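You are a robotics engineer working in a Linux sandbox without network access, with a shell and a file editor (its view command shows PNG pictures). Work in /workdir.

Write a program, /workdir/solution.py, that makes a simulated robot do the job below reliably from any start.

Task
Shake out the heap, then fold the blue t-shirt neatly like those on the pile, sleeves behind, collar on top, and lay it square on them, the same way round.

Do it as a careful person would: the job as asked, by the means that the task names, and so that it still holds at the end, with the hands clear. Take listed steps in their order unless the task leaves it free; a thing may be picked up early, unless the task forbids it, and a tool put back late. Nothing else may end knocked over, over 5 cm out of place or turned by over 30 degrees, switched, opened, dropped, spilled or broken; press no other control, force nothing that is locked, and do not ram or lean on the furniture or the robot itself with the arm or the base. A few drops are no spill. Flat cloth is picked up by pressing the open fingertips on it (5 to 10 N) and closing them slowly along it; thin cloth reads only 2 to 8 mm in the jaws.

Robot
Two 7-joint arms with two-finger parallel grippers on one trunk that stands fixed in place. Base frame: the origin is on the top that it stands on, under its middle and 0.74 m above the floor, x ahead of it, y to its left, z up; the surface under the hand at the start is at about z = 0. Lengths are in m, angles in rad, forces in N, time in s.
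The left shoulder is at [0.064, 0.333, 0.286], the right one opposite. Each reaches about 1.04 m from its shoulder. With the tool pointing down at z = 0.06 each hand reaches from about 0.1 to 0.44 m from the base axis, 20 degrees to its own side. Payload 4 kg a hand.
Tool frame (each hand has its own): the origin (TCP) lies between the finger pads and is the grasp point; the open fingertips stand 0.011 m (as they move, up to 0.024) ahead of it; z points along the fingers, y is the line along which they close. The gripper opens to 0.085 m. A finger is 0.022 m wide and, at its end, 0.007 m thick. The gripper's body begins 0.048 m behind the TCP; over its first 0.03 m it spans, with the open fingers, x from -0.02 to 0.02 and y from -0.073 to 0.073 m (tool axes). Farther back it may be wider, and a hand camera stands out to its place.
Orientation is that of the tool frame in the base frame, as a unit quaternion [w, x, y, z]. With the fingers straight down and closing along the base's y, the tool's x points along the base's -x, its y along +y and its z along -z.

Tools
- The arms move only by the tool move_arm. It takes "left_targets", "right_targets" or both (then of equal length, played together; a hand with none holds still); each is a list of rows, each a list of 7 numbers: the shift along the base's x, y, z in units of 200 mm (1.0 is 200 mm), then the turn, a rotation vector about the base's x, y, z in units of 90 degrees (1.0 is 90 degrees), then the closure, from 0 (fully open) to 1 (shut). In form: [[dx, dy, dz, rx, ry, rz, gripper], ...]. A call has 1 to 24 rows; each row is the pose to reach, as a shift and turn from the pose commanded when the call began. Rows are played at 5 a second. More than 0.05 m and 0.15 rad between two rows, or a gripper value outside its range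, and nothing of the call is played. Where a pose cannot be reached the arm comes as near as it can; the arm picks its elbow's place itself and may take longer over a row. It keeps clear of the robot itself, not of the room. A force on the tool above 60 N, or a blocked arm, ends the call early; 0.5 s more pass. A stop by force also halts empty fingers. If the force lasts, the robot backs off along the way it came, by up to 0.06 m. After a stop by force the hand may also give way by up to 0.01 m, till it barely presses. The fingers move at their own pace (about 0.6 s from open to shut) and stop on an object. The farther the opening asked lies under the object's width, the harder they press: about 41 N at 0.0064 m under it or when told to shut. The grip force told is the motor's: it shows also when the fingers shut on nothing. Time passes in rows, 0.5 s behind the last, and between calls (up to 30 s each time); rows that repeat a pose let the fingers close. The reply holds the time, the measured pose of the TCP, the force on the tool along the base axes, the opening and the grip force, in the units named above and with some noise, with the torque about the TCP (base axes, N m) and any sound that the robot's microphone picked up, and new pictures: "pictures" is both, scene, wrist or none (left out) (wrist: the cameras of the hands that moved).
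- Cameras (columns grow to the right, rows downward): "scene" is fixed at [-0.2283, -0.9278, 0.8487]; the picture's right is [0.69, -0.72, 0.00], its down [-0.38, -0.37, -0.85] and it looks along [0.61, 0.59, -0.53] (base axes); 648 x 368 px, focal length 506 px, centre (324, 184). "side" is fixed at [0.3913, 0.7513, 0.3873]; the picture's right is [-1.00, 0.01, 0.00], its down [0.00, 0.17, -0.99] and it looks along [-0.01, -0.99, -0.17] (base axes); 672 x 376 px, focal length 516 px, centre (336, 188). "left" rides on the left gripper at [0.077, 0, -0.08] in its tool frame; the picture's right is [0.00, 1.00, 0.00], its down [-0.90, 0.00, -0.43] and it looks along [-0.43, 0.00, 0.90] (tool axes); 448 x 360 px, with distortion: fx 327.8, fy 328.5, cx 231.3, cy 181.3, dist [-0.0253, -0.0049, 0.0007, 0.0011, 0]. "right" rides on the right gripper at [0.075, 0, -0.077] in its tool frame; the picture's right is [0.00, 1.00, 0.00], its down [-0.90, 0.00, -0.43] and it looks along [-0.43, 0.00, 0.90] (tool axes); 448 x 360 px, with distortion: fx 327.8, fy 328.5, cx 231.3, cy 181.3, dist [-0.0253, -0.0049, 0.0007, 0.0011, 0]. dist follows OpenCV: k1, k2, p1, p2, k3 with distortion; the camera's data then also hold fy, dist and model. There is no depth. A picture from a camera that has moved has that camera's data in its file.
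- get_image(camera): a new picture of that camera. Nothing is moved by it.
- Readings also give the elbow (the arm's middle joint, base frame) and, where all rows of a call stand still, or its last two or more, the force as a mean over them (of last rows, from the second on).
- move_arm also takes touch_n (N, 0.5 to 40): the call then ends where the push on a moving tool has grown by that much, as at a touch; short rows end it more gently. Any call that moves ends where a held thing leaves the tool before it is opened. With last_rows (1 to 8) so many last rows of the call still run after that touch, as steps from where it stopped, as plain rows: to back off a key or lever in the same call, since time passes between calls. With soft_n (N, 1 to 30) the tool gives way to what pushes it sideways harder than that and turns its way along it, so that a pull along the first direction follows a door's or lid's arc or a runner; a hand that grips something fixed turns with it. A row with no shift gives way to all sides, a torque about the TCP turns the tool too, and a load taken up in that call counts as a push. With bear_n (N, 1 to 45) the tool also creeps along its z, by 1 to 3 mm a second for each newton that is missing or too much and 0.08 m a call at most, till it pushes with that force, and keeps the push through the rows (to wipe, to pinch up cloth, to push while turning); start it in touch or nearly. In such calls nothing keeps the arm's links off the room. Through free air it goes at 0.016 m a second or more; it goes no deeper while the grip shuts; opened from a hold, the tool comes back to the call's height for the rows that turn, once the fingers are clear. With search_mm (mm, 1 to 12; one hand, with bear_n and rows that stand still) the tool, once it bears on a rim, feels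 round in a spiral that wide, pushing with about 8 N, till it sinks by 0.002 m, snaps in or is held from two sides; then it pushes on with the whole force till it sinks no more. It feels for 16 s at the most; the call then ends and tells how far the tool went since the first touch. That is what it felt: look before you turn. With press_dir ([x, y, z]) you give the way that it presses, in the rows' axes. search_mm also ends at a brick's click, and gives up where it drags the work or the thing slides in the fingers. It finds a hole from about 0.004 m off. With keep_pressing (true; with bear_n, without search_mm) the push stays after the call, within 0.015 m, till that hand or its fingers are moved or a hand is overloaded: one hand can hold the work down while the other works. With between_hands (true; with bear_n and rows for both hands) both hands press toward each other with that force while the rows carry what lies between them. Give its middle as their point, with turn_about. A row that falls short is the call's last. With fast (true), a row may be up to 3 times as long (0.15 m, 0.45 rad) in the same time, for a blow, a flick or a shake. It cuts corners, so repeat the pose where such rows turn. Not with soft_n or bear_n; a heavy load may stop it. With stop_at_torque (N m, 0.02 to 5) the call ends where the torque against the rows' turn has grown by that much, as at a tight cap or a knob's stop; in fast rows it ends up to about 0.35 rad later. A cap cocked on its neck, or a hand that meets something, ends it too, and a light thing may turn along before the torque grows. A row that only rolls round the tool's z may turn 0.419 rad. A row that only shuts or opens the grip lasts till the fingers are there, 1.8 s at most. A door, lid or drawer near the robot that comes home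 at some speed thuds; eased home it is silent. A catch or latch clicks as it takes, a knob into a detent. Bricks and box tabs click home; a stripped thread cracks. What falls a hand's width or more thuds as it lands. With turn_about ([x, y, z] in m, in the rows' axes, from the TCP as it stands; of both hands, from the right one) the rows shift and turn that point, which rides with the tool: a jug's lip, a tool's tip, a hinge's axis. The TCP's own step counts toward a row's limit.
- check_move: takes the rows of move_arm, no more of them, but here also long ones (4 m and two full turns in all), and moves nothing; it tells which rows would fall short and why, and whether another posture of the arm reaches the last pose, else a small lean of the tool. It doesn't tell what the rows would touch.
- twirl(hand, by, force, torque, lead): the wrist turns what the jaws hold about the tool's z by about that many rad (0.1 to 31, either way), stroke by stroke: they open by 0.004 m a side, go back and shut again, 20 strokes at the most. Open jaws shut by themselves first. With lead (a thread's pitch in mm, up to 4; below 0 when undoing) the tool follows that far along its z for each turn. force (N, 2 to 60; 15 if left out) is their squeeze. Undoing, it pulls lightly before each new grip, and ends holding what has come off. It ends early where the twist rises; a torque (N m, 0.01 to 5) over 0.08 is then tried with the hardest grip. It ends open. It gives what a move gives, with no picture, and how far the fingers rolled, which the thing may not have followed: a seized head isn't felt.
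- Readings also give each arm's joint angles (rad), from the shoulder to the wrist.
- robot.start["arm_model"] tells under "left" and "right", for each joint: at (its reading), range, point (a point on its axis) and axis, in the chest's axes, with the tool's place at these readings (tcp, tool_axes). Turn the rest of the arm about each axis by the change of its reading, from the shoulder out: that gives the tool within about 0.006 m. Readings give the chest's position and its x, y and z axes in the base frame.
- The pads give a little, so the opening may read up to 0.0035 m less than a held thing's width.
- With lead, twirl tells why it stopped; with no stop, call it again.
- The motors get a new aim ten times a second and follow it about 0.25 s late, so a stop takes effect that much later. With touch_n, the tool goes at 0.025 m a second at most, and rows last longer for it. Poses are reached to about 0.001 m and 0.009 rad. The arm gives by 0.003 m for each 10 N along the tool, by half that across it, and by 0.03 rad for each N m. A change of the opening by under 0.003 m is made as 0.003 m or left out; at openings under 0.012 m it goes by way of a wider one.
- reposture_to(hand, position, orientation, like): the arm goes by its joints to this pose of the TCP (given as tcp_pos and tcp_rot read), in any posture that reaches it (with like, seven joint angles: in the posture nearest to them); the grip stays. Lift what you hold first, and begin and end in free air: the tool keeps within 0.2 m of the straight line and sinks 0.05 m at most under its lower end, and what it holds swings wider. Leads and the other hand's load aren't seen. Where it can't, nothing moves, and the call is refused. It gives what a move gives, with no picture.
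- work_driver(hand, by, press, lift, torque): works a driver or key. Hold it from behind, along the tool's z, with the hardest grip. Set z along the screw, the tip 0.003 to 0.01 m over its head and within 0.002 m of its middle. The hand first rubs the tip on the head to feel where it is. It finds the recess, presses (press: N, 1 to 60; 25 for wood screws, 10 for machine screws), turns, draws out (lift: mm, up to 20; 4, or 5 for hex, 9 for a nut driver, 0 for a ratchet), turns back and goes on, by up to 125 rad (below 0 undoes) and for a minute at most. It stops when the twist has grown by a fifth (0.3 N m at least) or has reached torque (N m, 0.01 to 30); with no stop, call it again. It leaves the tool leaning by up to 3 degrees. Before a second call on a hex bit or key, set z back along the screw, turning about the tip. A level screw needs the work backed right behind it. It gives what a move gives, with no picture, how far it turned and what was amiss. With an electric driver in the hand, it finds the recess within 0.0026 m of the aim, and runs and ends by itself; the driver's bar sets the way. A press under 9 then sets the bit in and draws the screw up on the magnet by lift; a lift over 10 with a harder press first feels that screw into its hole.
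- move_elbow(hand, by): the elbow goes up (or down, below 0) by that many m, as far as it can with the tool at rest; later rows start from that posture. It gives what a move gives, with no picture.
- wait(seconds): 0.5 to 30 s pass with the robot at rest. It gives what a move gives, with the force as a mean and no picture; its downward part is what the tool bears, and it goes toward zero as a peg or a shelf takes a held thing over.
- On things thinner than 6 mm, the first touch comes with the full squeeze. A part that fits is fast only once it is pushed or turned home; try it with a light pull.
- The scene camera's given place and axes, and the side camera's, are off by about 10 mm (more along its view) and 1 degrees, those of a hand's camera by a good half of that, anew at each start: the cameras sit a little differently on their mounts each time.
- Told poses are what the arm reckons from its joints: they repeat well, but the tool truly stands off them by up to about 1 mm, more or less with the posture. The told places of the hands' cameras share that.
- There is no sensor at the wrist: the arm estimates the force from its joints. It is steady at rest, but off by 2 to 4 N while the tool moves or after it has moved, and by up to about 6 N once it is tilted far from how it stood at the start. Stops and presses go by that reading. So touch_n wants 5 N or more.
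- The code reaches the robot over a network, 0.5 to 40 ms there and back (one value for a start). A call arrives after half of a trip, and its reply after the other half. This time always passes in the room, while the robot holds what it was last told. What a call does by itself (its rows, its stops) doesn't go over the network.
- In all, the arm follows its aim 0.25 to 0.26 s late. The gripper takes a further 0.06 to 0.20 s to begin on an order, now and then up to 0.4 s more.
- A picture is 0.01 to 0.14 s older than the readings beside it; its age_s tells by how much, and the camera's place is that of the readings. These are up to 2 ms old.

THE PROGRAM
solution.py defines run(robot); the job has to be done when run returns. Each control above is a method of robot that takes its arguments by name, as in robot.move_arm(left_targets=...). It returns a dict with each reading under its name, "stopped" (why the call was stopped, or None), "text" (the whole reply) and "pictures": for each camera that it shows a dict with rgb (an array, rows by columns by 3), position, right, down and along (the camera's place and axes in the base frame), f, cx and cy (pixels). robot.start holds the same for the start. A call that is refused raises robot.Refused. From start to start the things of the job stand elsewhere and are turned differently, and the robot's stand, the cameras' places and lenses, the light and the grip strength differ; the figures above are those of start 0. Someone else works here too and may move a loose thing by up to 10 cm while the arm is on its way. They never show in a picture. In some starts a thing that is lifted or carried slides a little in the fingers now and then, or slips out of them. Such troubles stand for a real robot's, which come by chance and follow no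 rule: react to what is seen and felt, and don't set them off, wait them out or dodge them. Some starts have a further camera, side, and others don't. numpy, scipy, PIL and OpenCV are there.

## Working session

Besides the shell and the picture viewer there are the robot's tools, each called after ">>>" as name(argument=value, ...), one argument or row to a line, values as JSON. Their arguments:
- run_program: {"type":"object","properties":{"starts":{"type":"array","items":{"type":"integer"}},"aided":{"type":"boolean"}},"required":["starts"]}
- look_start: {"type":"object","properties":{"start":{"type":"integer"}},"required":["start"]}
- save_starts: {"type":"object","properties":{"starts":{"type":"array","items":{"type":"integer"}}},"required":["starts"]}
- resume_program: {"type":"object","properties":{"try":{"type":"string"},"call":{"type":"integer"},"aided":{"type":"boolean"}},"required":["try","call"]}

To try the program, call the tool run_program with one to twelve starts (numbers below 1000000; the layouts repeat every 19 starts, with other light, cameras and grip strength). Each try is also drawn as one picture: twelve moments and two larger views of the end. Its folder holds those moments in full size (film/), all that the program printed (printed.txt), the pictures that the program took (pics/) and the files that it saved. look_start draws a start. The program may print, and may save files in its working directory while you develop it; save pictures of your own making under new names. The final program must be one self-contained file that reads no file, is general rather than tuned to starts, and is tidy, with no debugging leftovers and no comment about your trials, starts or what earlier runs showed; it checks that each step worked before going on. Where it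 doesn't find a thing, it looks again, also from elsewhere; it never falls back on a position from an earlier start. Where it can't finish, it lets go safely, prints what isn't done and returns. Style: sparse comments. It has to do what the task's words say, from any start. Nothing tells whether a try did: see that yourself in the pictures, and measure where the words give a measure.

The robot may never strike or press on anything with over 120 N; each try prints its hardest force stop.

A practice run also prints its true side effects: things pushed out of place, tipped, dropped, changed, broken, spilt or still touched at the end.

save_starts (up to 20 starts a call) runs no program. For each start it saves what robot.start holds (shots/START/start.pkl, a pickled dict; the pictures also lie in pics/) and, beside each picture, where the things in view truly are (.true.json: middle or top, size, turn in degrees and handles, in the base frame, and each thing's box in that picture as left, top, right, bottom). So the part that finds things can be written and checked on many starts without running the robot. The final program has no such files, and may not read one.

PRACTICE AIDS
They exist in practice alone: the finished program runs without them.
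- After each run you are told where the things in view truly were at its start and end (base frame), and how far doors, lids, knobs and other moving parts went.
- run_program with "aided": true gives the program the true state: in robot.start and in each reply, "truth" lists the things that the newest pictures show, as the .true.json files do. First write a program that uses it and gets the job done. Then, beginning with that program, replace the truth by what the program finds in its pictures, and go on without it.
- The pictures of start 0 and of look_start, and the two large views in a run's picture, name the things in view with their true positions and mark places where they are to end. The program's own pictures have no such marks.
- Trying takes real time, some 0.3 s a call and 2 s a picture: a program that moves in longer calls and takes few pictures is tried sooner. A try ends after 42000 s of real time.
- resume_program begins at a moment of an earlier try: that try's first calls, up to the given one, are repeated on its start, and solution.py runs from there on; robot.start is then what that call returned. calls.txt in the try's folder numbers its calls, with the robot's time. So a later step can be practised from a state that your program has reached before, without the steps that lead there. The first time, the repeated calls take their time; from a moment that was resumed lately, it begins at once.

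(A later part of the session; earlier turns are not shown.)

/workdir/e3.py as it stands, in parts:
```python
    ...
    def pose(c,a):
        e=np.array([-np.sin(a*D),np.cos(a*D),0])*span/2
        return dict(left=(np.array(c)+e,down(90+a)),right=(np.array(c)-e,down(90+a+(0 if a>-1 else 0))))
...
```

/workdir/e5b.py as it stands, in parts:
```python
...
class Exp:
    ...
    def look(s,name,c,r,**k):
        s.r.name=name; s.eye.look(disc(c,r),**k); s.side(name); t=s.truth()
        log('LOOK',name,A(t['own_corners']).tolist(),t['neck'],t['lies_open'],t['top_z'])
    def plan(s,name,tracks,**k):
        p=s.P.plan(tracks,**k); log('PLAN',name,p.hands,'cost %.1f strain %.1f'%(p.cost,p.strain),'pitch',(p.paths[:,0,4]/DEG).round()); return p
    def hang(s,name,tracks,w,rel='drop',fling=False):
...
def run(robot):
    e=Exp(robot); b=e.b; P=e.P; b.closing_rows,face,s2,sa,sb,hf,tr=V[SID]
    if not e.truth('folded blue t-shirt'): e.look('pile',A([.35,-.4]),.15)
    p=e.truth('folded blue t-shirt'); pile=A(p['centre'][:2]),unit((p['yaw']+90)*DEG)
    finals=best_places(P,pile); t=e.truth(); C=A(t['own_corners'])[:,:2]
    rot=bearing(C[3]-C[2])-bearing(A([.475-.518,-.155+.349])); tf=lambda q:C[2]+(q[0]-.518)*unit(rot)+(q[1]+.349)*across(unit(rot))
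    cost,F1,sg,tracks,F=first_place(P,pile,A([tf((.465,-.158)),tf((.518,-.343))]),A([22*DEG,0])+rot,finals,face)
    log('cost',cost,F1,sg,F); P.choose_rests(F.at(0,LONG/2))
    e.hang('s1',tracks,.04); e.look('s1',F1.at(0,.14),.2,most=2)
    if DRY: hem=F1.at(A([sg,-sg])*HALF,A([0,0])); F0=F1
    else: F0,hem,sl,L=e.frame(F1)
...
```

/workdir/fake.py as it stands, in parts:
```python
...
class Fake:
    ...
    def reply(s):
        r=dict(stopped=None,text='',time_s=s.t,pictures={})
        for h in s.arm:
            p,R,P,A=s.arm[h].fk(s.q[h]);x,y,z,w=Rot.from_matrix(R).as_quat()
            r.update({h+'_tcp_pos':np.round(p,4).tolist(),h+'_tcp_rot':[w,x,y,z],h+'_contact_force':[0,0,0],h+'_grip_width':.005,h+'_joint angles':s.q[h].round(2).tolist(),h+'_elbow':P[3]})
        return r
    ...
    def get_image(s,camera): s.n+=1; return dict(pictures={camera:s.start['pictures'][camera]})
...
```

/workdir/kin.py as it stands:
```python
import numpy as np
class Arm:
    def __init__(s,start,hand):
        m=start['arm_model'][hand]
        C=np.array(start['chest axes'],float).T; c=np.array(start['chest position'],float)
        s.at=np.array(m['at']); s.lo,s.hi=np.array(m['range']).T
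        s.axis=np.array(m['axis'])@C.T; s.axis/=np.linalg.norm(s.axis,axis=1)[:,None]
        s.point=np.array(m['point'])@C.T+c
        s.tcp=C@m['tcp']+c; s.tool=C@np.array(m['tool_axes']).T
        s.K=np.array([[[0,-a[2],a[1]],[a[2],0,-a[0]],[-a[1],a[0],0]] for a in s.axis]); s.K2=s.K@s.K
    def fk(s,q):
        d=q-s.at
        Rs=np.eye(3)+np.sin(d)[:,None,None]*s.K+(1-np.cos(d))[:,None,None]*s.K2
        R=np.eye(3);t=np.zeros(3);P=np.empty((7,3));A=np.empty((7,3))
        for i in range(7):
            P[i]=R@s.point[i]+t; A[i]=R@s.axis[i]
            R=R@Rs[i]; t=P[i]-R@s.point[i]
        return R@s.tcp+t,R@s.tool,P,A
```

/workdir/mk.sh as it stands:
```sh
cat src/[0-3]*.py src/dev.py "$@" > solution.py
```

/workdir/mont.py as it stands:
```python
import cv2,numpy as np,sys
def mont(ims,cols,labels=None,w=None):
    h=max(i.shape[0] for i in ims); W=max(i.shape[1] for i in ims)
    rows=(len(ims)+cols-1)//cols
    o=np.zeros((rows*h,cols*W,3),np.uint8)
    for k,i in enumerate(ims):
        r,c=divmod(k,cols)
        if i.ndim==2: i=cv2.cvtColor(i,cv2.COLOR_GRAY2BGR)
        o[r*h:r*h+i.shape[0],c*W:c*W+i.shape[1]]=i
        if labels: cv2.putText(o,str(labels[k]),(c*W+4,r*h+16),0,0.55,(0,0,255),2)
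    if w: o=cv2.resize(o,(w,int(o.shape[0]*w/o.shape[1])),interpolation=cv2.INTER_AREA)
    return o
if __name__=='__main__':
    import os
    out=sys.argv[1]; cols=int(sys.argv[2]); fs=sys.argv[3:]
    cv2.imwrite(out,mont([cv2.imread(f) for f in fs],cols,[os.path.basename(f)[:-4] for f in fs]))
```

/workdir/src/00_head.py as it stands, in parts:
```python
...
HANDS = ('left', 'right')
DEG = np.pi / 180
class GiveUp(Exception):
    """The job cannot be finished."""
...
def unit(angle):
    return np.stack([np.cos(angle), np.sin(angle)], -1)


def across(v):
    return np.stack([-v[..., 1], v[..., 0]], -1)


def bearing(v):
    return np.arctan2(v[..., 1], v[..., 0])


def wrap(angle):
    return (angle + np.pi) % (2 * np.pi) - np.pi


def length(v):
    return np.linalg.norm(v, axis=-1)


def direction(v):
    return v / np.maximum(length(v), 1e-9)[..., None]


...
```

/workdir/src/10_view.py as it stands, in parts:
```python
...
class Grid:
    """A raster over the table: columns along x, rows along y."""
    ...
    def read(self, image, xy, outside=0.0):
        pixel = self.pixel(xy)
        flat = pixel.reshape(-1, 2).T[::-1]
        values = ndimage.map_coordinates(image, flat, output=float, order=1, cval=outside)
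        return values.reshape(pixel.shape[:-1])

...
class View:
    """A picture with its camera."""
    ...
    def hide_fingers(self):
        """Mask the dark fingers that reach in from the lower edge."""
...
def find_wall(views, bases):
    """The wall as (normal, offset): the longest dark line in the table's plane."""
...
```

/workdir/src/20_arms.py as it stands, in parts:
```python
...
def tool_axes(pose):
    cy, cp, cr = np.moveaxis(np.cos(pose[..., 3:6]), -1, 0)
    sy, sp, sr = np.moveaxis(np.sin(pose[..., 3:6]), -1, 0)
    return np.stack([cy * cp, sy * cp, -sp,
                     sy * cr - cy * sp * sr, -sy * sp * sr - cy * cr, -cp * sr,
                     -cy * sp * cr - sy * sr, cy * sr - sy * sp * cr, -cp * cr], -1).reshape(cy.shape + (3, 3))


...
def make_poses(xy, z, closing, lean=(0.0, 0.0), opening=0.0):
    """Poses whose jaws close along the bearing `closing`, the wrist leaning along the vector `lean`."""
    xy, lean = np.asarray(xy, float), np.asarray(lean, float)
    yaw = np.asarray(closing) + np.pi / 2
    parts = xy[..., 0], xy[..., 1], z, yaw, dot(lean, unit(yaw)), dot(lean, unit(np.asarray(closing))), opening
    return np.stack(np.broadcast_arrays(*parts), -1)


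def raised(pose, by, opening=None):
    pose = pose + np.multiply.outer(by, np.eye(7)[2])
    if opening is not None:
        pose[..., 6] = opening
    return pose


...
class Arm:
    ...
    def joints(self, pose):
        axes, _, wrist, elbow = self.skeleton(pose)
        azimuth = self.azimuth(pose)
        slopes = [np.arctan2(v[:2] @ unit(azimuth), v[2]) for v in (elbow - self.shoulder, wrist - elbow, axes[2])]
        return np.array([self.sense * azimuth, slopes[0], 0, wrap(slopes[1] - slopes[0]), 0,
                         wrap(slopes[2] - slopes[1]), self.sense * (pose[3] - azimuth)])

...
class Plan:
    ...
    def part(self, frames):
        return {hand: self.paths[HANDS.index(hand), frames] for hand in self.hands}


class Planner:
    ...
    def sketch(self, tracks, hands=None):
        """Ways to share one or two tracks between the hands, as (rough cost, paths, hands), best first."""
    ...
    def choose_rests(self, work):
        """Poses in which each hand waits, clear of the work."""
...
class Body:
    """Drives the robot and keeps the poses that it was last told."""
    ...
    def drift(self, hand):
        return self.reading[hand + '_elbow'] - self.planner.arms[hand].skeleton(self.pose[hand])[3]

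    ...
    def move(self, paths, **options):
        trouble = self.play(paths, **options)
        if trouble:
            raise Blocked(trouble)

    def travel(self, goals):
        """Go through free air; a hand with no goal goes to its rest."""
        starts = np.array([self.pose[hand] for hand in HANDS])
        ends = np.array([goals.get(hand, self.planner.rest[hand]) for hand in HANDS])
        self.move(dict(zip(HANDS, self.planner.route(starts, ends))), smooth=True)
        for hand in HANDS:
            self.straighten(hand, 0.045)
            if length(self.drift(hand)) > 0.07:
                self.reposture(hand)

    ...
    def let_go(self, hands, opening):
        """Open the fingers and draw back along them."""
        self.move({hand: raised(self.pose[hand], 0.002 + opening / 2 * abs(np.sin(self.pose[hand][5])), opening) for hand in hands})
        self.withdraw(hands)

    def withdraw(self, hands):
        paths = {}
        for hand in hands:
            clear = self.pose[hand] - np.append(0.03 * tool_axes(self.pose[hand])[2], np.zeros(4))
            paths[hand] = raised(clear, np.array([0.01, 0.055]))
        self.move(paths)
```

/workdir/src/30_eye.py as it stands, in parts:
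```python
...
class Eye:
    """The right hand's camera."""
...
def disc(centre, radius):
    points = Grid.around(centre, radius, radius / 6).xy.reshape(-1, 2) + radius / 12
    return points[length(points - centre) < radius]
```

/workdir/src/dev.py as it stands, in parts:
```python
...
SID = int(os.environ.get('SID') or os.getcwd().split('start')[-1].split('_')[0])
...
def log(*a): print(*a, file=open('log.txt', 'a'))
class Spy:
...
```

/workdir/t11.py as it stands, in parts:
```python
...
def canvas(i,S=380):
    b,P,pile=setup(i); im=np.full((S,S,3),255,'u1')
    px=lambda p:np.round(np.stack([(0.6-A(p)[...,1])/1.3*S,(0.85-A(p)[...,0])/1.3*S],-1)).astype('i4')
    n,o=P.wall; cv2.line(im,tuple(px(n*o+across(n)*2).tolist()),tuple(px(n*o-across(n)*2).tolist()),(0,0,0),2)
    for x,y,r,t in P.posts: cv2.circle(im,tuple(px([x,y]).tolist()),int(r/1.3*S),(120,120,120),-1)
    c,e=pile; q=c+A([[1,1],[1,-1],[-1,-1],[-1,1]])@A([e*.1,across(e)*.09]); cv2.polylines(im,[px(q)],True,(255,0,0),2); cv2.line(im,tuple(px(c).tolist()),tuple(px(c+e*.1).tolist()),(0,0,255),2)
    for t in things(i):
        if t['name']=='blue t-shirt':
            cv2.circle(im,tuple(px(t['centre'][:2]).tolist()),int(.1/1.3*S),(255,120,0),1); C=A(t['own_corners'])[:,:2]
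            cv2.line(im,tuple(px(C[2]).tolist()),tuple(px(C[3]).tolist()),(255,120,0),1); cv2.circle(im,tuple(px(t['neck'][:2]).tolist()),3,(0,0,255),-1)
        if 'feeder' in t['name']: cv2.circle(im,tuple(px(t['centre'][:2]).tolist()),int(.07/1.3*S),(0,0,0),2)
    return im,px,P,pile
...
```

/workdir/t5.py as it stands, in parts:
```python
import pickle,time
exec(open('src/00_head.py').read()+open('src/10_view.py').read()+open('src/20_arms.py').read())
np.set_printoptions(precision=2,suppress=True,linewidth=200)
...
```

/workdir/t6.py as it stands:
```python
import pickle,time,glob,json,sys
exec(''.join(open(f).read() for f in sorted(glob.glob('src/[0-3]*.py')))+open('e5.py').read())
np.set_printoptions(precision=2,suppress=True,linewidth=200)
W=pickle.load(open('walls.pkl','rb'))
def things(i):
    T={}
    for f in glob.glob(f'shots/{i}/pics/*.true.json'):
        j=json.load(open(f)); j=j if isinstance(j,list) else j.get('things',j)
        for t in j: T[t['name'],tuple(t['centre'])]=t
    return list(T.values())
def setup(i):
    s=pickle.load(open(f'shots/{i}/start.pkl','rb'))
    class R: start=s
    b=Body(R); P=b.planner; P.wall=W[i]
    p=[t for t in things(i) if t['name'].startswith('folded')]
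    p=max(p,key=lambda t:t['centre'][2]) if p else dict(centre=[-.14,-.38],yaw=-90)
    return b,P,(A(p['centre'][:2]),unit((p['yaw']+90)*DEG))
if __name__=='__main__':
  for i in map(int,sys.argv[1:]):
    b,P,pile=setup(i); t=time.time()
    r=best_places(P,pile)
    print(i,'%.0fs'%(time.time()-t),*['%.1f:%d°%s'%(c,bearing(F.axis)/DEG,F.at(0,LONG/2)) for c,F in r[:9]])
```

```bash
cd /workdir; cat > e7.py <<'E'
import traceback
HALF, LONG = 0.143, 0.385
A=np.array
DRY='SID' in os.environ
@dataclass
class Frame:
    hem: np.ndarray
    axis: np.ndarray
    def at(self,u,v): return self.hem+np.multiply.outer(u,across(self.axis))+np.multiply.outer(v,self.axis)
def drape(points,closings,w,end,heading,span,drop,lead=.04,base=0,zend=.012,lean=0,align=True,peel=None,splay=0,z0=-.001,turn=None,clear=.07):
    """points[0] ends on heading's left. frames: 0 open 1 shut 2-6 rise 7 dip 8-11 lay"""
    mid=points.mean(0); chord=points[0]-points[-1]; a0=bearing(chord)
    if turn is None: turn=wrap(bearing(across(heading))-a0)
    start=end-heading*(drop+lead); top=base+drop+clear
    if peel is None:
        s=A([0,.12,.4,.7,1,1,1,1,1,1]); p=0*s; peel=np.zeros(2); zs=[.05,.14,.6*top+.05,.9*top,top]
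    else:
        s=A([0,0,.33,.67,1,1,1,1,1,1]); p=A([.15,1,.67,.33,0,0,0,0,0,0]); zs=[.06,drop+.03,top,top,top]
    back=A([drop+lead]*7+[.45*drop,.025,0])
    mids=mid+s[:,None]*(start-mid)+np.outer(drop+lead-back,heading)+np.outer(p,peel)
    zs=A(zs+[top-.08]+list(base+A([drop+.025,.55*drop,.038+zend,zend])))
    halves=(length(chord)+s*(span-length(chord)))[:,None]/2*unit(a0+s*turn)
    leans=np.outer([0,0,0,0,0,0,0,.4,.9,1],heading)*lean*DEG; tracks=[]
    for k,sign in enumerate((1,-1)[:len(points)]):
        rest=wrap(2*(bearing(heading)-closings[k]-turn))/2*align
        tracks.append(np.vstack([make_poses([points[k]]*2,z0,closings[k],sign*splay*DEG*unit(a0),A([w,0])),
            make_poses(mids+sign*halves,zs,closings[k]+s*(turn+rest),leans+sign*splay*DEG*unit(a0+s*turn))]))
    return tracks
def under(F,sg,f=.088,w=.04,h=.1,back=.11,lean=0,drag=0,vs=(.022,.338),taut=.004):
    o=sg*across(F.axis); e=-w/2+drag
    s=A([0,0,-.02,-.6*back,-back,-back,-back+.3*(back+e),-back+.6*(back+e),-back+.85*(back+e),e])
    z=A([-.001,-.001,.03,.8*h,h,h,.68*h+.004,.36*h+.008,.1*h+.011,.011]); l=A([0,0,0,.3,.6,.7,.9,1,1,1])*lean*DEG
    t=A([0,0,1,1,1,1,1,1,1,1])*taut; op=A([w]+[0]*9)
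    return [make_poses(F.at(sg*(f+s),v+k*t),z,bearing(o),np.outer(l,o),op) for v,k in zip(vs,(-1,1))]
def over(F,sg,f=.08,w=.04,perp=True,lean=30,h=1.,vs=(.022,.27),us=(.117,.15)):
    o=sg*across(F.axis); t=np.linspace(0,1,8)[1:]; T=[]
    for u,v in zip(us,vs):
        d=u-f; c=bearing(o if perp else F.axis)
        T.append(np.vstack([make_poses([F.at(sg*u,v)]*2,-.001,c,opening=A([w,0])),
            make_poses(F.at(sg*(u-d*(1-np.cos(np.pi*t))),v+0*t),.016*t+h*d*np.sin(np.pi*t),c,-np.outer(t,o)*lean*DEG)]))
    return T
def half_over(F,L,w=.04,lean=20):
    t=np.linspace(0,1,10)[1:]; v=L-.05; d=v-L/2; T=[]
    for u in(.063,-.063):
        aside=np.sign(u)*across(F.axis)*10*DEG
        T.append(np.vstack([make_poses([F.at(u,v)]*2,.001,bearing(F.axis),aside,A([w,0])),
            make_poses(F.at(u+0*t,v-(d-.012)*(1-np.cos(np.pi*t))),.03*t+.7*d*np.sin(np.pi*t),bearing(F.axis),-np.outer(t,F.axis)*lean*DEG+aside)]))
    return T
def half(F,vm,fold,axis,w=.05,lean=0,base=0,u=.06,lead=.03):
    return drape(F.at(A([-u,u]),A([vm,vm])),[bearing(F.axis)]*2,w,fold+axis*(w/2-.008),-axis,2*u+.003,.17,lead,base,.022,lean,False,np.zeros(2),8,clear=.04)
def carry(p,i,w,fin,d,drop,lean,base,lead=.03,peel=.09):
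    return drape(A([p]),[bearing(i)],w,fin,d,0,drop,lead,base,.022,lean,False,i*peel,z0=.002,turn=wrap(bearing(d)-bearing(-i)),clear=.04)
OUTLINE=A([[s*u,v] for s in(1,-1) for u,v in((0,0),(.07,0),(HALF,0),(HALF,.07),(HALF,.14),(.16,.21),(.18,.29),(.125,.35),(.05,.385),(0,.38),(.07,.1),(.07,.25))])
def room(P,pile,xy):
    n,o=P.wall; t=across(n); c,e=pile
    q=np.abs(np.stack([(xy-c)@e,(xy-c)@across(e)],-1))-[.1,.09]
    known=np.vstack([P.posts[:3,:2],c]); 
    return np.min([o-xy@n,(length(xy[...,None,:]-P.posts[:4,:2])-P.posts[:4,2]).min(-1),length(np.maximum(q,0))-.012,
        xy@n-(known@n).min()+.04,xy@t-(known@t).min()+.08,(known@t).max()+.08-xy@t,length(xy-[.216,.42])-.08+(n[1]>.3)],0)
def hem_tracks(F0,f0,F,f,mode='perp',w=.04,v=.028,u=.125,lead=.04,lean=0):
    pts=F0.at(A([-u,u])*f0*f,A([v,v])); perp=mode=='perp'
    return drape(pts,[bearing(F0.axis if perp else across(F0.axis))]*2,w,F.at(0,v+w/2*perp),-F.axis,2*u+.005-w*(not perp),.385-v-w/2*perp,lead,lean=lean,align=False)
def fold_cost(P,pile,F,limit=1e9):
    cost=(np.maximum(.035-room(P,pile,F.at(*OUTLINE.T)),0).max()/.012)**2
    for make,idx in [(lambda:hem_tracks(F,1,F,1),[6,9,11])]+[(lambda sg=sg:under(F,sg),[0,4,9]) for sg in(1,-1)]+[(lambda:half(F,.19,F.at(0,.1),F.axis),[0,3,11])]:
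        if cost>limit: break
        cost+=P.sketch([t[idx] for t in make()])[0][0]
    return cost
def best_places(P,pile):
    res=[]
    C=Grid((0,-.4),(.6,.4),.04).xy.reshape(-1,2); C=C[room(P,pile,C)>.14]
    for a in np.arange(0,360,15)*DEG:
        best=(40,None)
        for c in sorted(C,key=lambda c:length(c-[.32,0])):
            F=Frame(c-unit(a)*LONG/2,unit(a))
            if room(P,pile,F.at(*OUTLINE.T)).min()<-.005: continue
            k=fold_cost(P,pile,F,best[0])
            if k<best[0]: best=k,F
        if best[1]: res.append(best)
    return sorted(res,key=lambda r:r[0])
def first_place(P,pile,pts,cl,finals,f,face=None):
    res=[]; C=Grid((0,-.4),(.6,.4),.04).xy.reshape(-1,2); C=C[room(P,pile,C)>.13]
    out=A([[s*u,v] for s in(1,-1) for u,v in((0,0),(HALF,0),(HALF,.1),(HALF,.2),(.2,.27),(.1,.28),(0,.28))])
    for a in np.arange(0,360,20)*DEG:
        Fs=[Frame(c-unit(a)*.14,unit(a)) for c in C]; rs=A([room(P,pile,F.at(*out.T)).min() for F in Fs])
        for k in np.argsort(-rs)[:4]:
            for sg in ([face] if face else (1,-1)):
                F=Fs[k]; tr=drape(pts[::sg],cl[::sg],.04,F.at(0,.27),F.axis,.42,.27,.02)
                res.append((P.sketch([t[[0,4,6,9,11]] for t in tr])[0][0]+(max(.035-rs[k],0)/.012)**2,F,sg,tr))
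    res.sort(key=lambda r:r[0]); best=(1e9,)
    for c,F,sg,tr in res[:25]:
        for c2,F2 in finals[:8]:
            if c+c2<best[0]:
                k=c+c2+P.sketch([t[[0,4,6,9,11]] for t in hem_tracks(F,sg,F2,f)])[0][0]
                if k<best[0]: best=k,F,sg,tr,F2
    return best
class Exp:
    def __init__(s,robot):
        s.r=Spy(robot); s.b=Body(s.r); s.P=s.b.planner; s.eye=Eye(s.b)
        s.P.wall=find_wall([View(robot.start['pictures'][h]).hide_fingers() for h in HANDS],s.P.posts[:2,:2])
        s.P.choose_rests(A([.33,-.05]))
    def truth(s,name='blue t-shirt'):
        for T in [l['truth'] for l in s.r.shots[::-1]]+[s.r.start['truth']]:
            c=[t for t in T or [] if t['name']==name]
            if c: return max(c,key=lambda t:t['centre'][2])
    def side(s,name):
        s.r.name=name
        for c in('scene','side'):
            if c in s.r.start['pictures']: s.r.get_image(camera=c)
    def wrist(s,name):
        s.r.name=name
        for c in HANDS: s.r.get_image(camera=c)
    def look(s,name,c,r,**k):
        s.r.name=name; s.eye.look(disc(c,r),**k); s.side(name); t=s.truth()
        log('LOOK',name,A(t['own_corners']).tolist(),t['neck'],t['lies_open'],t['top_z'],t['corners'])
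    def plan(s,name,tracks,**k):
        assert min(t[:,2].min() for t in tracks)>-.002
        p=s.P.plan(tracks,**k); log('PLAN',name,p.hands,'cost %.1f strain %.1f'%(p.cost,p.strain),'pitch',(p.paths[:,[0,-1],4:6]/DEG).round().ravel())
        if p.strain>200: raise GiveUp('plan')
        return p
    def pinch(s,p,**k):
        w=s.b.pinch(p,**k); log('HELD',A(w)*1000); return w
    def release(s,rel,w):
        b=s.b
        if rel=='spread':
            G={h:raised(b.pose[h],-.012) for h in HANDS}; b.move({h:[G[h],raised(G[h],0,w)] for h in HANDS}); b.withdraw(HANDS)
        else: b.let_go(HANDS,w)
    def hang(s,name,p,rel,w):
        b=s.b; b.move(p.part(slice(2,7))); b.move(p.part([7,6,7,6,6]),fast=True); s.side(name+'hang'); b.move(p.part(slice(8,None))); s.release(rel,w)
    def fold(s,name,tracks,w=.03,stop=5,frames=None,**k):
        p=s.plan(name,tracks,**k); b=s.b; s.pinch(p,press=None if len(tracks)>1 else 9)
        idx=frames or list(range(2,p.paths.shape[1])); n=idx.index(stop)+1
        b.move(p.part(idx[:n])); s.side(name+'up'); b.move(p.part(idx[n:])); s.side(name+'held'); b.let_go(p.hands,w)
    def frame(s,F,neck=True):
        if DRY: return F,LONG
        t=s.truth(); C=A(t['own_corners'])[:,:2]; m=C[:2].mean(0); n=A(t['neck'])[:2]
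        return Frame(m,direction(n-m)),length(n-m)+.01
LAY=[2,3,4,5,6,8,9,10,11]
V={# face s1face hem(mode,w,v,u,lead,lean),rel   side a (f,w,h,back,lean,drag)   side b    half   carry
 323:(1,1,('perp',.04,.028,.125,.04,0),'spread',(.088,.04,.11,.11,0,.02),(.088,.04,.1,.11,0,0),('table',.05,0),('fold',.05,.018,0)),
 342:(1,-1,('perp',.05,.03,.125,.04,-20),'drop',(.088,.04,.11,.11,35,.02),(.088,.04,.09,.11,35,0),('table',.05,30),('fold',.05,.03,30)),
 361:(1,1,('par',.04,.018,.115,.04,0),'spread',(.088,.05,.07,.1,20,.02),(.088,.05,.06,.09,20,0),('table',.04,15),('collar',.05,.045,0)),
 380:(1,-1,('par',.04,.018,.115,.02,0),'drop',(.085,.04,.1,.14,0,.03),(.085,.04,.09,.13,20,0),('one',.06,20),None),
 193:(1,None,('perp',.05,.02,.125,.04,0),'drop',(.088,.04,.1,.13,30,.01),(.088,.04,.08,.12,30,0),('pile',.05,0),None),
 212:(1,None,('perp',.04,.024,.125,.06,0),'drop',(.08,.04,.12,.12,0,0),(.08,.04,.08,.1,0,0),('pile',.04,25),None),
 232:(1,None,('perp',.04,.028,.125,.04,0),'spread',(.088,.04,.1,.12,15,.01),(.088,.04,.09,.11,15,0),('pile',.05,10),None),
 211:(1,None,('perp',.05,.03,.125,.04,0),'spread',(.085,.05,.1,.12,10,.01),(.085,.05,.09,.12,10,0),('pile',.05,10),None),
 197:(1,None,('par',.04,.02,.115,.04,0),'spread',(.085,.04,.09,.12,20,0),(.085,.04,.08,.11,20,0),('table',.05,20),('fold',.06,.022,20)),
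 399:(-1,-1,('perp',.04,.028,.125,.04,0),'spread',(.078,.04,1,30,1.),(.078,.04,0,30,1.),('over',.04,20),('fold',.04,.015,20)),
 418:(-1,1,('perp',.05,.03,.125,.04,0),'drop',(.075,.04,1,0,1.2),(.075,.04,1,45,1.2),('over',.05,35),('fold',.07,.03,0)),
 437:(1,1,('par',.05,.02,.11,.04,0),'spread',(.09,.04,.13,.13,45,.03),(.09,.04,.11,.12,45,0),('table',.06,0),('collar',.04,.04,20))}
def main(robot):
    e=Exp(robot); b=e.b; P=e.P; f,face,hem,rel,sa,sb,hf,tr=V[SID]
    if not e.truth('folded blue t-shirt'): e.look('pile',A([.35,-.4]),.15)
    p=e.truth('folded blue t-shirt'); pile=A(p['centre'][:2]),unit((p['yaw']+90)*DEG)
    finals=best_places(P,pile); e.look('heap',A(e.truth()['centre'][:2]),.12,heights=(.28,.34),most=1); t=e.truth(); C=A(t['own_corners'])[:,:2]
    rot=bearing(C[3]-C[2])-bearing(A([.475-.518,-.155+.349])); tf=lambda q:C[2]+(q[0]-.518)*unit(rot)+(q[1]+.349)*across(unit(rot))
    cost,F1,sg,tracks,F=first_place(P,pile,A([tf((.465,-.158)),tf((.518,-.343))]),A([22*DEG,0])+rot,finals,f,face)
    log('cost',cost,F1,sg,F); P.choose_rests(F.at(0,LONG/2))
    p=e.plan('s1',tracks); e.pinch(p,hover=.13); e.hang('s1',p,'drop',.035); e.look('s1',F1.at(0,.14),.2,most=1)
    for attempt in range(3):
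        F0=F1
        if not DRY:
            C=A(e.truth()['own_corners'])[:,:2]; F0=Frame(C[:2].mean(0),across(direction(C[1]-C[0]))*sg)
        p=e.plan('s2',hem_tracks(F0,sg,F,f,*hem))
        if min(e.pinch(p))>.0006: break
        b.let_go(HANDS,.04); e.look('retry',F1.at(0,.14),.2,most=1); hem=('perp',.05,.035,.12)
    e.hang('s2',p,rel,hem[1]); e.look('s2',F.at(0,.19),.22,most=2)
    F,L=e.frame(F); log('F',F,L)
    if not DRY and e.truth()['lies_open']<.7: return
    for k,(sg,par) in enumerate(((-1,sa),(1,sb))):
        if k and not DRY:
            t=e.truth(); c=A(t['own_corners'])[0 if f>0 else 1,:2]; n=A(t['neck'][:2])
            ax=unit(bearing(n-c)+np.arcsin(HALF/length(n-c))); F=Frame(c-across(ax)*HALF,ax); log('F',F)
        e.fold('side%d'%k,(under if f>0 else over)(F,sg,*par)); e.look('side%d'%k,F.at(0,.19),.2,most=1)
    F,L=e.frame(F); log('F',F,L); L=LONG; mode,w,lean=hf; goal=pile[0]-pile[1]*.1
    if mode=='pile': e.fold('half',half(F,.19,goal,pile[1],w,lean,.041),.035,6,LAY)
    elif mode=='one': e.fold('half',carry(F.at(0,.19),F.axis,w,goal+pile[1]*(w/2-.008),-pile[1],.17,lean,.041,peel=0),.04,6,LAY,hands=('right',))
    else:
        if mode=='table':
            e.fold('half',half(F,.19,F.at(0,.1),F.axis,w,lean),.035,6,LAY); fold,collar=F.at(0,.1),F.at(0,.295)
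        else:
            e.fold('half',half_over(F,L,w,lean),.035); fold,collar=F.at(0,L/2+.005),F.hem
        e.look('half',(fold+collar)/2,.12,heights=(.25,.3),most=1)
        if not DRY:
            i=direction(collar-fold); q=(A(e.truth()['corners'])[:,:2]-fold)@i; log('ends',q); fold,collar=fold+i*q.min(),fold+i*q.max()
        end,w,ins,lean=tr; p,q=(collar,fold) if end=='collar' else (fold,collar)
        i=direction(q-p); d=pile[1]*(1 if end=='collar' else -1)
        e.fold('carry',carry(p+i*ins,i,w,pile[0]+d*(.1-ins-w/2+.008),d,.195-ins-w/2,lean,.041),.045,6,LAY,hands=('right',))
    e.look('end',pile[0],.12,heights=(.25,.3),most=2,least=2)
def run(robot):
    try: main(robot)
    except Exception: log(traceback.format_exc()); print('exception')
Body.move = Body.play
E
sh mk.sh e7.py; python3 fake.py 323 342 361 380 193 212 2>&1 | cut -c1-300 & python3 fake.py 232 211 197 399 418 437 | cut -c1-300; wait; grep -l Traceback /tmp/dry/*/log.txt
```

```text
323 0 sim 132 s cpu 12 {} []
342 0 sim 140 s cpu 13 {} []
361 0 sim 137 s cpu 13 {} []
380 0 sim 113 s cpu 11 {} []
193 3 sim 131 s cpu 9 {'lj7': (0.19, 56)} []
212 3 sim 126 s cpu 8 {'rj7': (0.45, 91)} ['half 0. 13. -15. -17. -0. -38. 6.]']
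232 4 sim 159 s cpu 11 {'lwall': (0.073, 34)} ['half 0. 20. 7. 1. 0. 5. 13.]']
211 2 sim 167 s cpu 9 {} ['half -0. 7. 1. -22. -0. 8. 13.]']
197 7 sim 161 s cpu 12 {'lwall': (0.065, 66)} []
399 0 sim 127 s cpu 12 {} []
418 0 sim 109 s cpu 12 {} []
437 0 sim 144 s cpu 13 {'lj7': (2.14, 78), 'lj5': (0.6, 86)} []
```

```bash
cd /workdir; for s in 323 193 212 232 211 197 399 437; do echo == $s; grep "PLAN\|^cost" /tmp/dry/$s/log.txt | cut -c1-170; done; grep -B3 -A3 "^#78 " /tmp/dry/437/log.txt | cut -c1-230
```

```text
== 323
cost 2.83234638535387 Frame(hem=array([0.25 , 0.161]), axis=array([ 0.5  , -0.866])) 1 Frame(hem=array([0.527, 0.096]), axis=array([-0.866, -0.5  ]))
PLAN s1 ('left', 'right') cost 0.4 strain 0.1 pitch [  1.   0. -11.  -6.  -1.   0.   8.  -2.]
PLAN s2 ('left', 'right') cost 0.0 strain 0.0 pitch [0. 0. 0. 0. 0. 0. 0. 0.]
PLAN side0 ('left', 'right') cost 0.0 strain 0.0 pitch [0. 0. 0. 0. 0. 0. 0. 0.]
PLAN side1 ('left', 'right') cost 0.0 strain 0.0 pitch [0. 0. 0. 0. 0. 0. 0. 0.]
PLAN half ('left', 'right') cost 0.9 strain 0.1 pitch [10.  0. 10.  4. 10.  0.  9.  0.]
PLAN carry ('right',) cost 0.0 strain 0.0 pitch [ 0.  0.  0.  0. -0.  0. -3.  1.]
== 193
cost 5.495813925719423 Frame(hem=array([ 0.296, -0.058]), axis=array([0.174, 0.985])) 1 Frame(hem=array([0.496, 0.256]), axis=array([-0.707, -0.707]))
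PLAN s1 ('left', 'right') cost 1.4 strain 0.1 pitch [ -2.   0.  20.  17.   2.   0. -11.   2.]
PLAN s2 ('left', 'right') cost 0.0 strain 0.0 pitch [0. 0. 0. 0. 0. 0. 0. 0.]
PLAN side0 ('left', 'right') cost 0.0 strain 0.0 pitch [  0.   0.   0.  30.   0.   0.   0. -30.]
PLAN side1 ('left', 'right') cost 0.3 strain 0.0 pitch [  0.   0.   8. -22.   0.   0.   0.  30.]
PLAN half ('right', 'left') cost 6.4 strain 2.0 pitch [  9.   0.  15.   2. -24.  -0. -19.  21.]
== 212
cost 5.495813925719423 Frame(hem=array([ 0.296, -0.058]), axis=array([0.174, 0.985])) 1 Frame(hem=array([0.496, 0.256]), axis=array([-0.707, -0.707]))
PLAN s1 ('left', 'right') cost 1.4 strain 0.1 pitch [ -2.   0.  20.  17.   2.   0. -11.   2.]
PLAN s2 ('left', 'right') cost 0.0 strain 0.0 pitch [0. 0. 0. 0. 0. 0. 0. 0.]
PLAN side0 ('left', 'right') cost 0.0 strain 0.0 pitch [0. 0. 0. 0. 0. 0. 0. 0.]
PLAN side1 ('left', 'right') cost 0.0 strain 0.0 pitch [0. 0. 0. 0. 0. 0. 0. 0.]
PLAN half ('right', 'left') cost 9.7 strain 6.3 pitch [ 12.   0.  13. -15. -17.  -0. -38.   6.]
== 232
cost 3.894673139136917 Frame(hem=array([0.304, 0.018]), axis=array([-0.174, -0.985])) -1 Frame(hem=array([ 0.527, -0.216]), axis=array([-0.866,  0.5  ]))
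PLAN s1 ('right', 'left') cost 0.0 strain 0.0 pitch [-0.  0.  1.  3.  0.  0.  0.  0.]
PLAN s2 ('left', 'right') cost 0.0 strain 0.0 pitch [0. 0. 0. 0. 0. 0. 0. 0.]
PLAN side0 ('right', 'left') cost 0.0 strain 0.0 pitch [  0.   0.  -0. -15.   0.   0.   0.  15.]
PLAN side1 ('right', 'left') cost 0.0 strain 0.0 pitch [ 0.  0.  0. 15.  0.  0.  0. 15.]
PLAN half ('right', 'left') cost 6.5 strain 16.0 pitch [25.  0. 20.  7.  1.  0.  5. 13.]
== 211
cost 14.695316249832146 Frame(hem=array([ 0.148, -0.048]), axis=array([0.94 , 0.342])) -1 Frame(hem=array([ 0.473, -0.04 ]), axis=array([-1.,  0.]))
PLAN s1 ('left', 'right') cost 1.5 strain 0.5 pitch [ -9.   0.  12.  18. -12.   0.   0.   0.]
PLAN s2 ('left', 'right') cost 0.1 strain 0.4 pitch [-1.  0. -0. -0.  6.  0.  0.  0.]
PLAN side0 ('left', 'right') cost 0.2 strain 0.0 pitch [  0.   0.   1.   9.   8.   0.   3. -13.]
PLAN side1 ('right', 'left') cost 0.0 strain 0.0 pitch [ 0.  0.  0. 10.  0.  0.  0. 10.]
PLAN half ('right', 'left') cost 9.3 strain 14.6 pitch [ 42.  -0.   7.   1. -22.  -0.   8.  13.]
== 197
cost 7.69674062183438 Frame(hem=array([0.39 , 0.001]), axis=array([-0.5  , -0.866])) -1 Frame(hem=array([ 0.496, -0.256]), axis=array([-0.707,  0.707]))
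PLAN s1 ('right', 'left') cost 0.6 strain 0.0 pitch [10.  0. -1. -1.  2.  0.  0. -0.]
PLAN s2 ('left', 'right') cost 0.0 strain 0.0 pitch [-2.  0. -0. -0. -2.  0. -0. -0.]
PLAN side0 ('right', 'left') cost 0.0 strain 0.0 pitch [  0.   0.   0. -20.   0.   0.   0.  20.]
PLAN side1 ('right', 'left') cost 0.0 strain 0.0 pitch [ 0.  0. -0. 20.  0.  0. -0. 20.]
PLAN half ('right', 'left') cost 1.3 strain 0.5 pitch [ 14.  -0.  10. -12.   6.  -0.   7.  21.]
PLAN carry ('right',) cost 0.0 strain 0.0 pitch [ 0.  0.  0.  0.  0.  0.  0. 20.]
== 399
cost 2.070503382284448 Frame(hem=array([0.54, 0.04]), axis=array([-1.,  0.])) -1 Frame(hem=array([ 0.527, -0.096]), axis=array([-0.866,  0.5  ]))
PLAN s1 ('right', 'left') cost 0.0 strain 0.0 pitch [ 0.  0. -2.  5.  0.  0.  0.  0.]
PLAN s2 ('left', 'right') cost 0.0 strain 0.0 pitch [0. 0. 0. 0. 0. 0. 0. 0.]
PLAN side0 ('right', 'left') cost 0.0 strain 0.0 pitch [  0.   0.  -0.  30.   0.   0.   0. -30.]
PLAN side1 ('right', 'left') cost 0.0 strain 0.0 pitch [  0.   0. -30.  -0.   0.   0. -30.  -0.]
PLAN half ('right', 'left') cost 1.0 strain 0.0 pitch [ 18.   0.  15.  10. -17.   0. -18.  21.]
PLAN carry ('right',) cost 0.2 strain 0.0 pitch [ 0.  0.  0.  0.  2.  0.  8. 20.]
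== 437
cost 2.83234638535387 Frame(hem=array([0.25 , 0.161]), axis=array([ 0.5  , -0.866])) 1 Frame(hem=array([0.527, 0.096]), axis=array([-0.866, -0.5  ]))
PLAN s1 ('left', 'right') cost 0.4 strain 0.1 pitch [  1.   0. -11.  -6.  -1.   0.   8.  -2.]
PLAN s2 ('left', 'right') cost 0.1 strain 0.0 pitch [-1.  0. -0.  0. -3.  0. -6. -4.]
PLAN side0 ('left', 'right') cost 0.0 strain 0.0 pitch [  0.   0.   0.  45.   0.   0.  -0. -44.]
PLAN side1 ('left', 'right') cost 0.6 strain 0.0 pitch [  0.   0.   8. -34.   0.   0.   0.  45.]
PLAN half ('left', 'right') cost 1.0 strain 0.1 pitch [11.  0. 10.  4. 10.  0.  9.  0.]
PLAN carry ('right',) cost 0.0 strain 0.0 pitch [ 0.  0.  0.  0.  0.  0.  0. 21.]
#71 t=94.2 move_arm r6 1.7s/0 | l [0.501 0.103 0.131] F[0 0 0] w0.0050 q[ 0.6  0.9 -0.1  1.1 -2.8 -1.6  5.1] | r [ 0.222 -0.06   0.13 ] F[0 0 0] w0.0050 q[ 0.6  0.4  0.1  2.4 -1.   0.7  0.9]  
#74 t=95.7 move_arm r5 1.5s/0 | l [0.549 0.013 0.03 ] F[0 0 0] w0.0050 q[ 0.8  1.4 -0.   0.5 -2.8 -1.8  5.1] | r [ 0.274 -0.15   0.028] F[0 0 0] w0.0050 q[ 0.1  0.9  0.2  2.3 -1.1  0.9  1.6]  
#77 t=96.4 move_arm r1 0.7s/0 | l [0.549 0.014 0.04 ] F[0 0 0] w0.0050 q[ 0.8  1.4 -0.   0.5 -2.8 -1.8  5.1] | r [ 0.274 -0.15   0.04 ] F[0 0 0] w0.0050 q[ 0.1  0.8  0.2  2.3 -1.1  0.9  1.6]  
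#78 t=97.3 move_arm r2 0.9s/0 | l [ 0.551 -0.002  0.119] F[0 0 0] w0.0050 q[ 0.8  1.4  0.   0.1 -2.8 -2.1  5.2] | r [ 0.284 -0.168  0.116] F[0 0 0] w0.0050 q[ 0.1  0.6  0.3  2.2 -0.8  1.1  1.4]  
#79 t=102.0 move_arm r21 4.7s/0 | l [0.396 0.401 0.216] F[0 0 0] w0.0050 q[ 0.1  0.2  0.4  1.9 -3.3 -1.1  3.9] | r [ 0.337 -0.019  0.442] F[0 0 0] w0.0050 q[ 0.8  0.  -0.2  1.4  0.2  1.4 -0.6]  
#80 t=103.5 move_arm r5 1.5s/0 | l [0.338 0.444 0.244] F[0 0 0] w0.0050 q[ 0.1  0.   0.5  2.  -3.2 -1.1  3.2] | r [ 0.341 -0.013  0.45 ] F[0 0 0] w0.0050 q[ 0.8  0.1 -0.1  1.4  0.1  1.4 -0.4]  
LOOK side1 [[0.379, -0.24, 0.002], [0.455, -0.294, 0.001], [0.518, -0.349, 0.001], [0.475, -0.156, 0.001]] [0.579, -0.256, 0.009] 0.24 0.121 [[0.518, -0.362, 0.006], [0.581, -0.25, 0.002], [0.473, -0.139, 0.01], [0.374, -0.281, 0.
```

```bash
cd /workdir; python3 - <<'E'
s=open('e7.py').read()
s=s.replace("(lambda:half(F,.19,F.at(0,.1),F.axis),[0,3,11])]","(lambda:half(F,.19,*((pile[0]-pile[1]*.1,pile[1]) if V[SID][6][0]=='pile' else (F.at(0,.1),F.axis))),[0,3,5,8,11])]")
open('e7.py','w').write(s)
s=open('src/20_arms.py').read()
s=s.replace("""            if length(self.drift(hand)) > 0.07:
""","""            twisted = self.planner.arms[hand].joints(self.pose[hand])[6] - self.reading[hand + '_joint angles'][6]
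            if length(self.drift(hand)) > 0.07 or abs(twisted) > 1.2:
""")
open('src/20_arms.py','w').write(s)
E
sh mk.sh e7.py; python3 fake.py 193 212 437 2>&1 | cut -c1-300 & python3 fake.py 232 211  | cut -c1-300; wait; for s in 193 212 232 211; do echo == $s; grep "PLAN\|^cost" /tmp/dry/$s/log.txt | cut -c1-170; done
cat > t12.py <<'E'
import os; os.environ['SID']='323'
from t11 import *
exec(open('e7.py').read())
ims=[]
im0,px,P,pile=canvas(0,600)
F=Frame(A([.2,0.]),unit(0.))
def show(tr,name):
    im=im0.copy(); cv2.polylines(im,[px(F.at(*OUTLINE[[0,2,4,5,6,7,8,9]].T)),px(F.at(*OUTLINE[[12,14,16,17,18,19,20,21]].T))],False,(0,160,0),1)
    for t,c in zip(tr,((0,0,255),(255,0,255))):
        cv2.polylines(im,[px(t[:,:2])],False,c,1); cv2.circle(im,tuple(px(t[0,:2]).tolist()),4,c,1); cv2.circle(im,tuple(px(t[-1,:2]).tolist()),3,c,-1)
        e=t[-1]; w=e[:2]-tool_axes(e)[2,:2]*.1; cv2.line(im,tuple(px(e[:2]).tolist()),tuple(px(w).tolist()),(0,0,0),2)
    print(name,tr[0][:,2].round(3)); ims.append(im[60:480,130:600])
show(hem_tracks(F,1,F,1,lean=-20),'hem'); show(under(F,-1,lean=35),'under'); show(over(F,1),'over'); show(half_over(F,LONG),'halfover')
show(half(F,.19,F.at(0,.1),F.axis,lean=30),'half'); show(half(F,.19,pile[0]-pile[1]*.1,pile[1],lean=30),'halfpile')
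show(carry(F.at(0,.118),F.axis,.05,pile[0]-pile[1]*.065,-pile[1],.15,30,.041),'carry'); show(carry(F.at(0,.25),-F.axis,.05,pile[0]+pile[1]*.04,pile[1],.12,30,.041),'collar')
cv2.imwrite('v/a.png',mont(ims,4))
E
python3 t12.py
```

```text
232 4 sim 164 s cpu 15 {'lj7': (0.07, 44)} []
211 2 sim 112 s cpu 6 {} []
193 3 sim 128 s cpu 9 {} []
212 3 sim 125 s cpu 10 {} []
437 0 sim 141 s cpu 14 {} []
== 193
cost 9.192924163965245 Frame(hem=array([0.3 , 0.12]), axis=array([1., 0.])) 1 Frame(hem=array([0.128, 0.12 ]), axis=array([1., 0.]))
PLAN s1 ('left', 'right') cost 0.0 strain 0.0 pitch [-2.  0. -0.  1.  2.  0.  0. -0.]
PLAN s2 ('right', 'left') cost 0.8 strain 0.0 pitch [ -0.   0. -12.  17.  -0.   0.  -0.  -1.]
PLAN side0 ('left', 'right') cost 0.3 strain 0.1 pitch [ 5.  0.  7. 31.  0.  0.  0. 30.]
PLAN side1 ('right', 'left') cost 1.2 strain 0.0 pitch [ -0.   0.  -3. -30.  -0.   0. -14.  27.]
PLAN half ('right', 'left') cost 0.9 strain 0.1 pitch [ 10.  -0.  10.   5.  10.  -0.  11. -22.]
== 212
cost 9.192924163965245 Frame(hem=array([0.3 , 0.12]), axis=array([1., 0.])) 1 Frame(hem=array([0.128, 0.12 ]), axis=array([1., 0.]))
PLAN s1 ('left', 'right') cost 0.0 strain 0.0 pitch [-2.  0. -0.  1.  2.  0.  0. -0.]
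PLAN s2 ('right', 'left') cost 1.0 strain 0.1 pitch [ -0.   0. -14.  16.   0.   0.   1.   1.]
PLAN side0 ('right', 'left') cost 0.0 strain 0.0 pitch [-0.  0. -0. -0.  3.  0.  0. -0.]
PLAN side1 ('right', 'left') cost 0.0 strain 0.0 pitch [-0.  0.  0.  0.  0.  0.  0.  0.]
PLAN half ('right', 'left') cost 4.3 strain 0.2 pitch [ 10.  -0.  12. -14.  10.  -0.  35.  -9.]
== 232
cost 14.748797054836452 Frame(hem=array([ 0.29 , -0.201]), axis=array([0.5  , 0.866])) 1 Frame(hem=array([ 0.32 , -0.312]), axis=array([0., 1.]))
PLAN s1 ('left', 'right') cost 0.0 strain 0.0 pitch [ 0.  0.  0. -1.  0.  0.  0.  0.]
PLAN s2 ('right', 'left') cost 0.3 strain 0.0 pitch [-0.  0. -4.  6.  0.  0.  4.  2.]
PLAN side0 ('right', 'left') cost 0.0 strain 0.0 pitch [ 0.  0.  0. 15.  0.  0.  0. 15.]
PLAN side1 ('right', 'left') cost 3.1 strain 0.1 pitch [ 0.  0.  0. 15. 25.  0.  7.  9.]
PLAN half ('right', 'left') cost 1.5 strain 0.1 pitch [10. -0. 20.  7. 10. -0.  6. 13.]
== 211
cost 25.63734502284946 Frame(hem=array([ 0.296, -0.178]), axis=array([0.174, 0.985])) 1 Frame(hem=array([ 0.376, -0.127]), axis=array([-0.5  ,  0.866]))
PLAN s1 ('left', 'right') cost 1.6 strain 0.9 pitch [  1.   0.  -7.  -3.  -1.   0.  18. -22.]
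PLAN s2 ('left', 'right') cost 2.1 strain 0.3 pitch [ 1.  0.  8. -2. -9.  0.  1.  1.]
PLAN side0 ('right', 'left') cost 0.0 strain 0.0 pitch [ 1.  0.  1. -7.  0.  0.  0. 10.]
PLAN side1 ('right', 'left') cost 0.3 strain 0.0 pitch [ 7.  0.  6. 11.  0.  0.  0. 10.]
PLAN half ('right', 'left') cost 0.3 strain 0.0 pitch [10.  0.  7.  1. 10.  0.  8. 13.]
hem [-0.   -0.    0.05  0.14  0.29  0.37  0.41  0.33  0.36  0.18  0.05  0.01]
under [-0.   -0.    0.03  0.08  0.1   0.1   0.07  0.04  0.02  0.01]
over [-0.   -0.    0.02  0.03  0.04  0.04  0.04  0.03  0.02]
halfover [0.   0.   0.04 0.07 0.1  0.11 0.12 0.11 0.09 0.06 0.03]
half [-0.   -0.    0.06  0.2   0.21  0.21  0.21  0.13  0.2   0.09  0.06  0.02]
halfpile [-0.   -0.    0.06  0.2   0.21  0.21  0.21  0.13  0.2   0.09  0.06  0.02]
carry [0.   0.   0.06 0.18 0.23 0.23 0.23 0.15 0.22 0.12 0.1  0.06]
collar [0.   0.   0.06 0.15 0.2  0.2  0.2  0.12 0.19 0.11 0.1  0.06]
```

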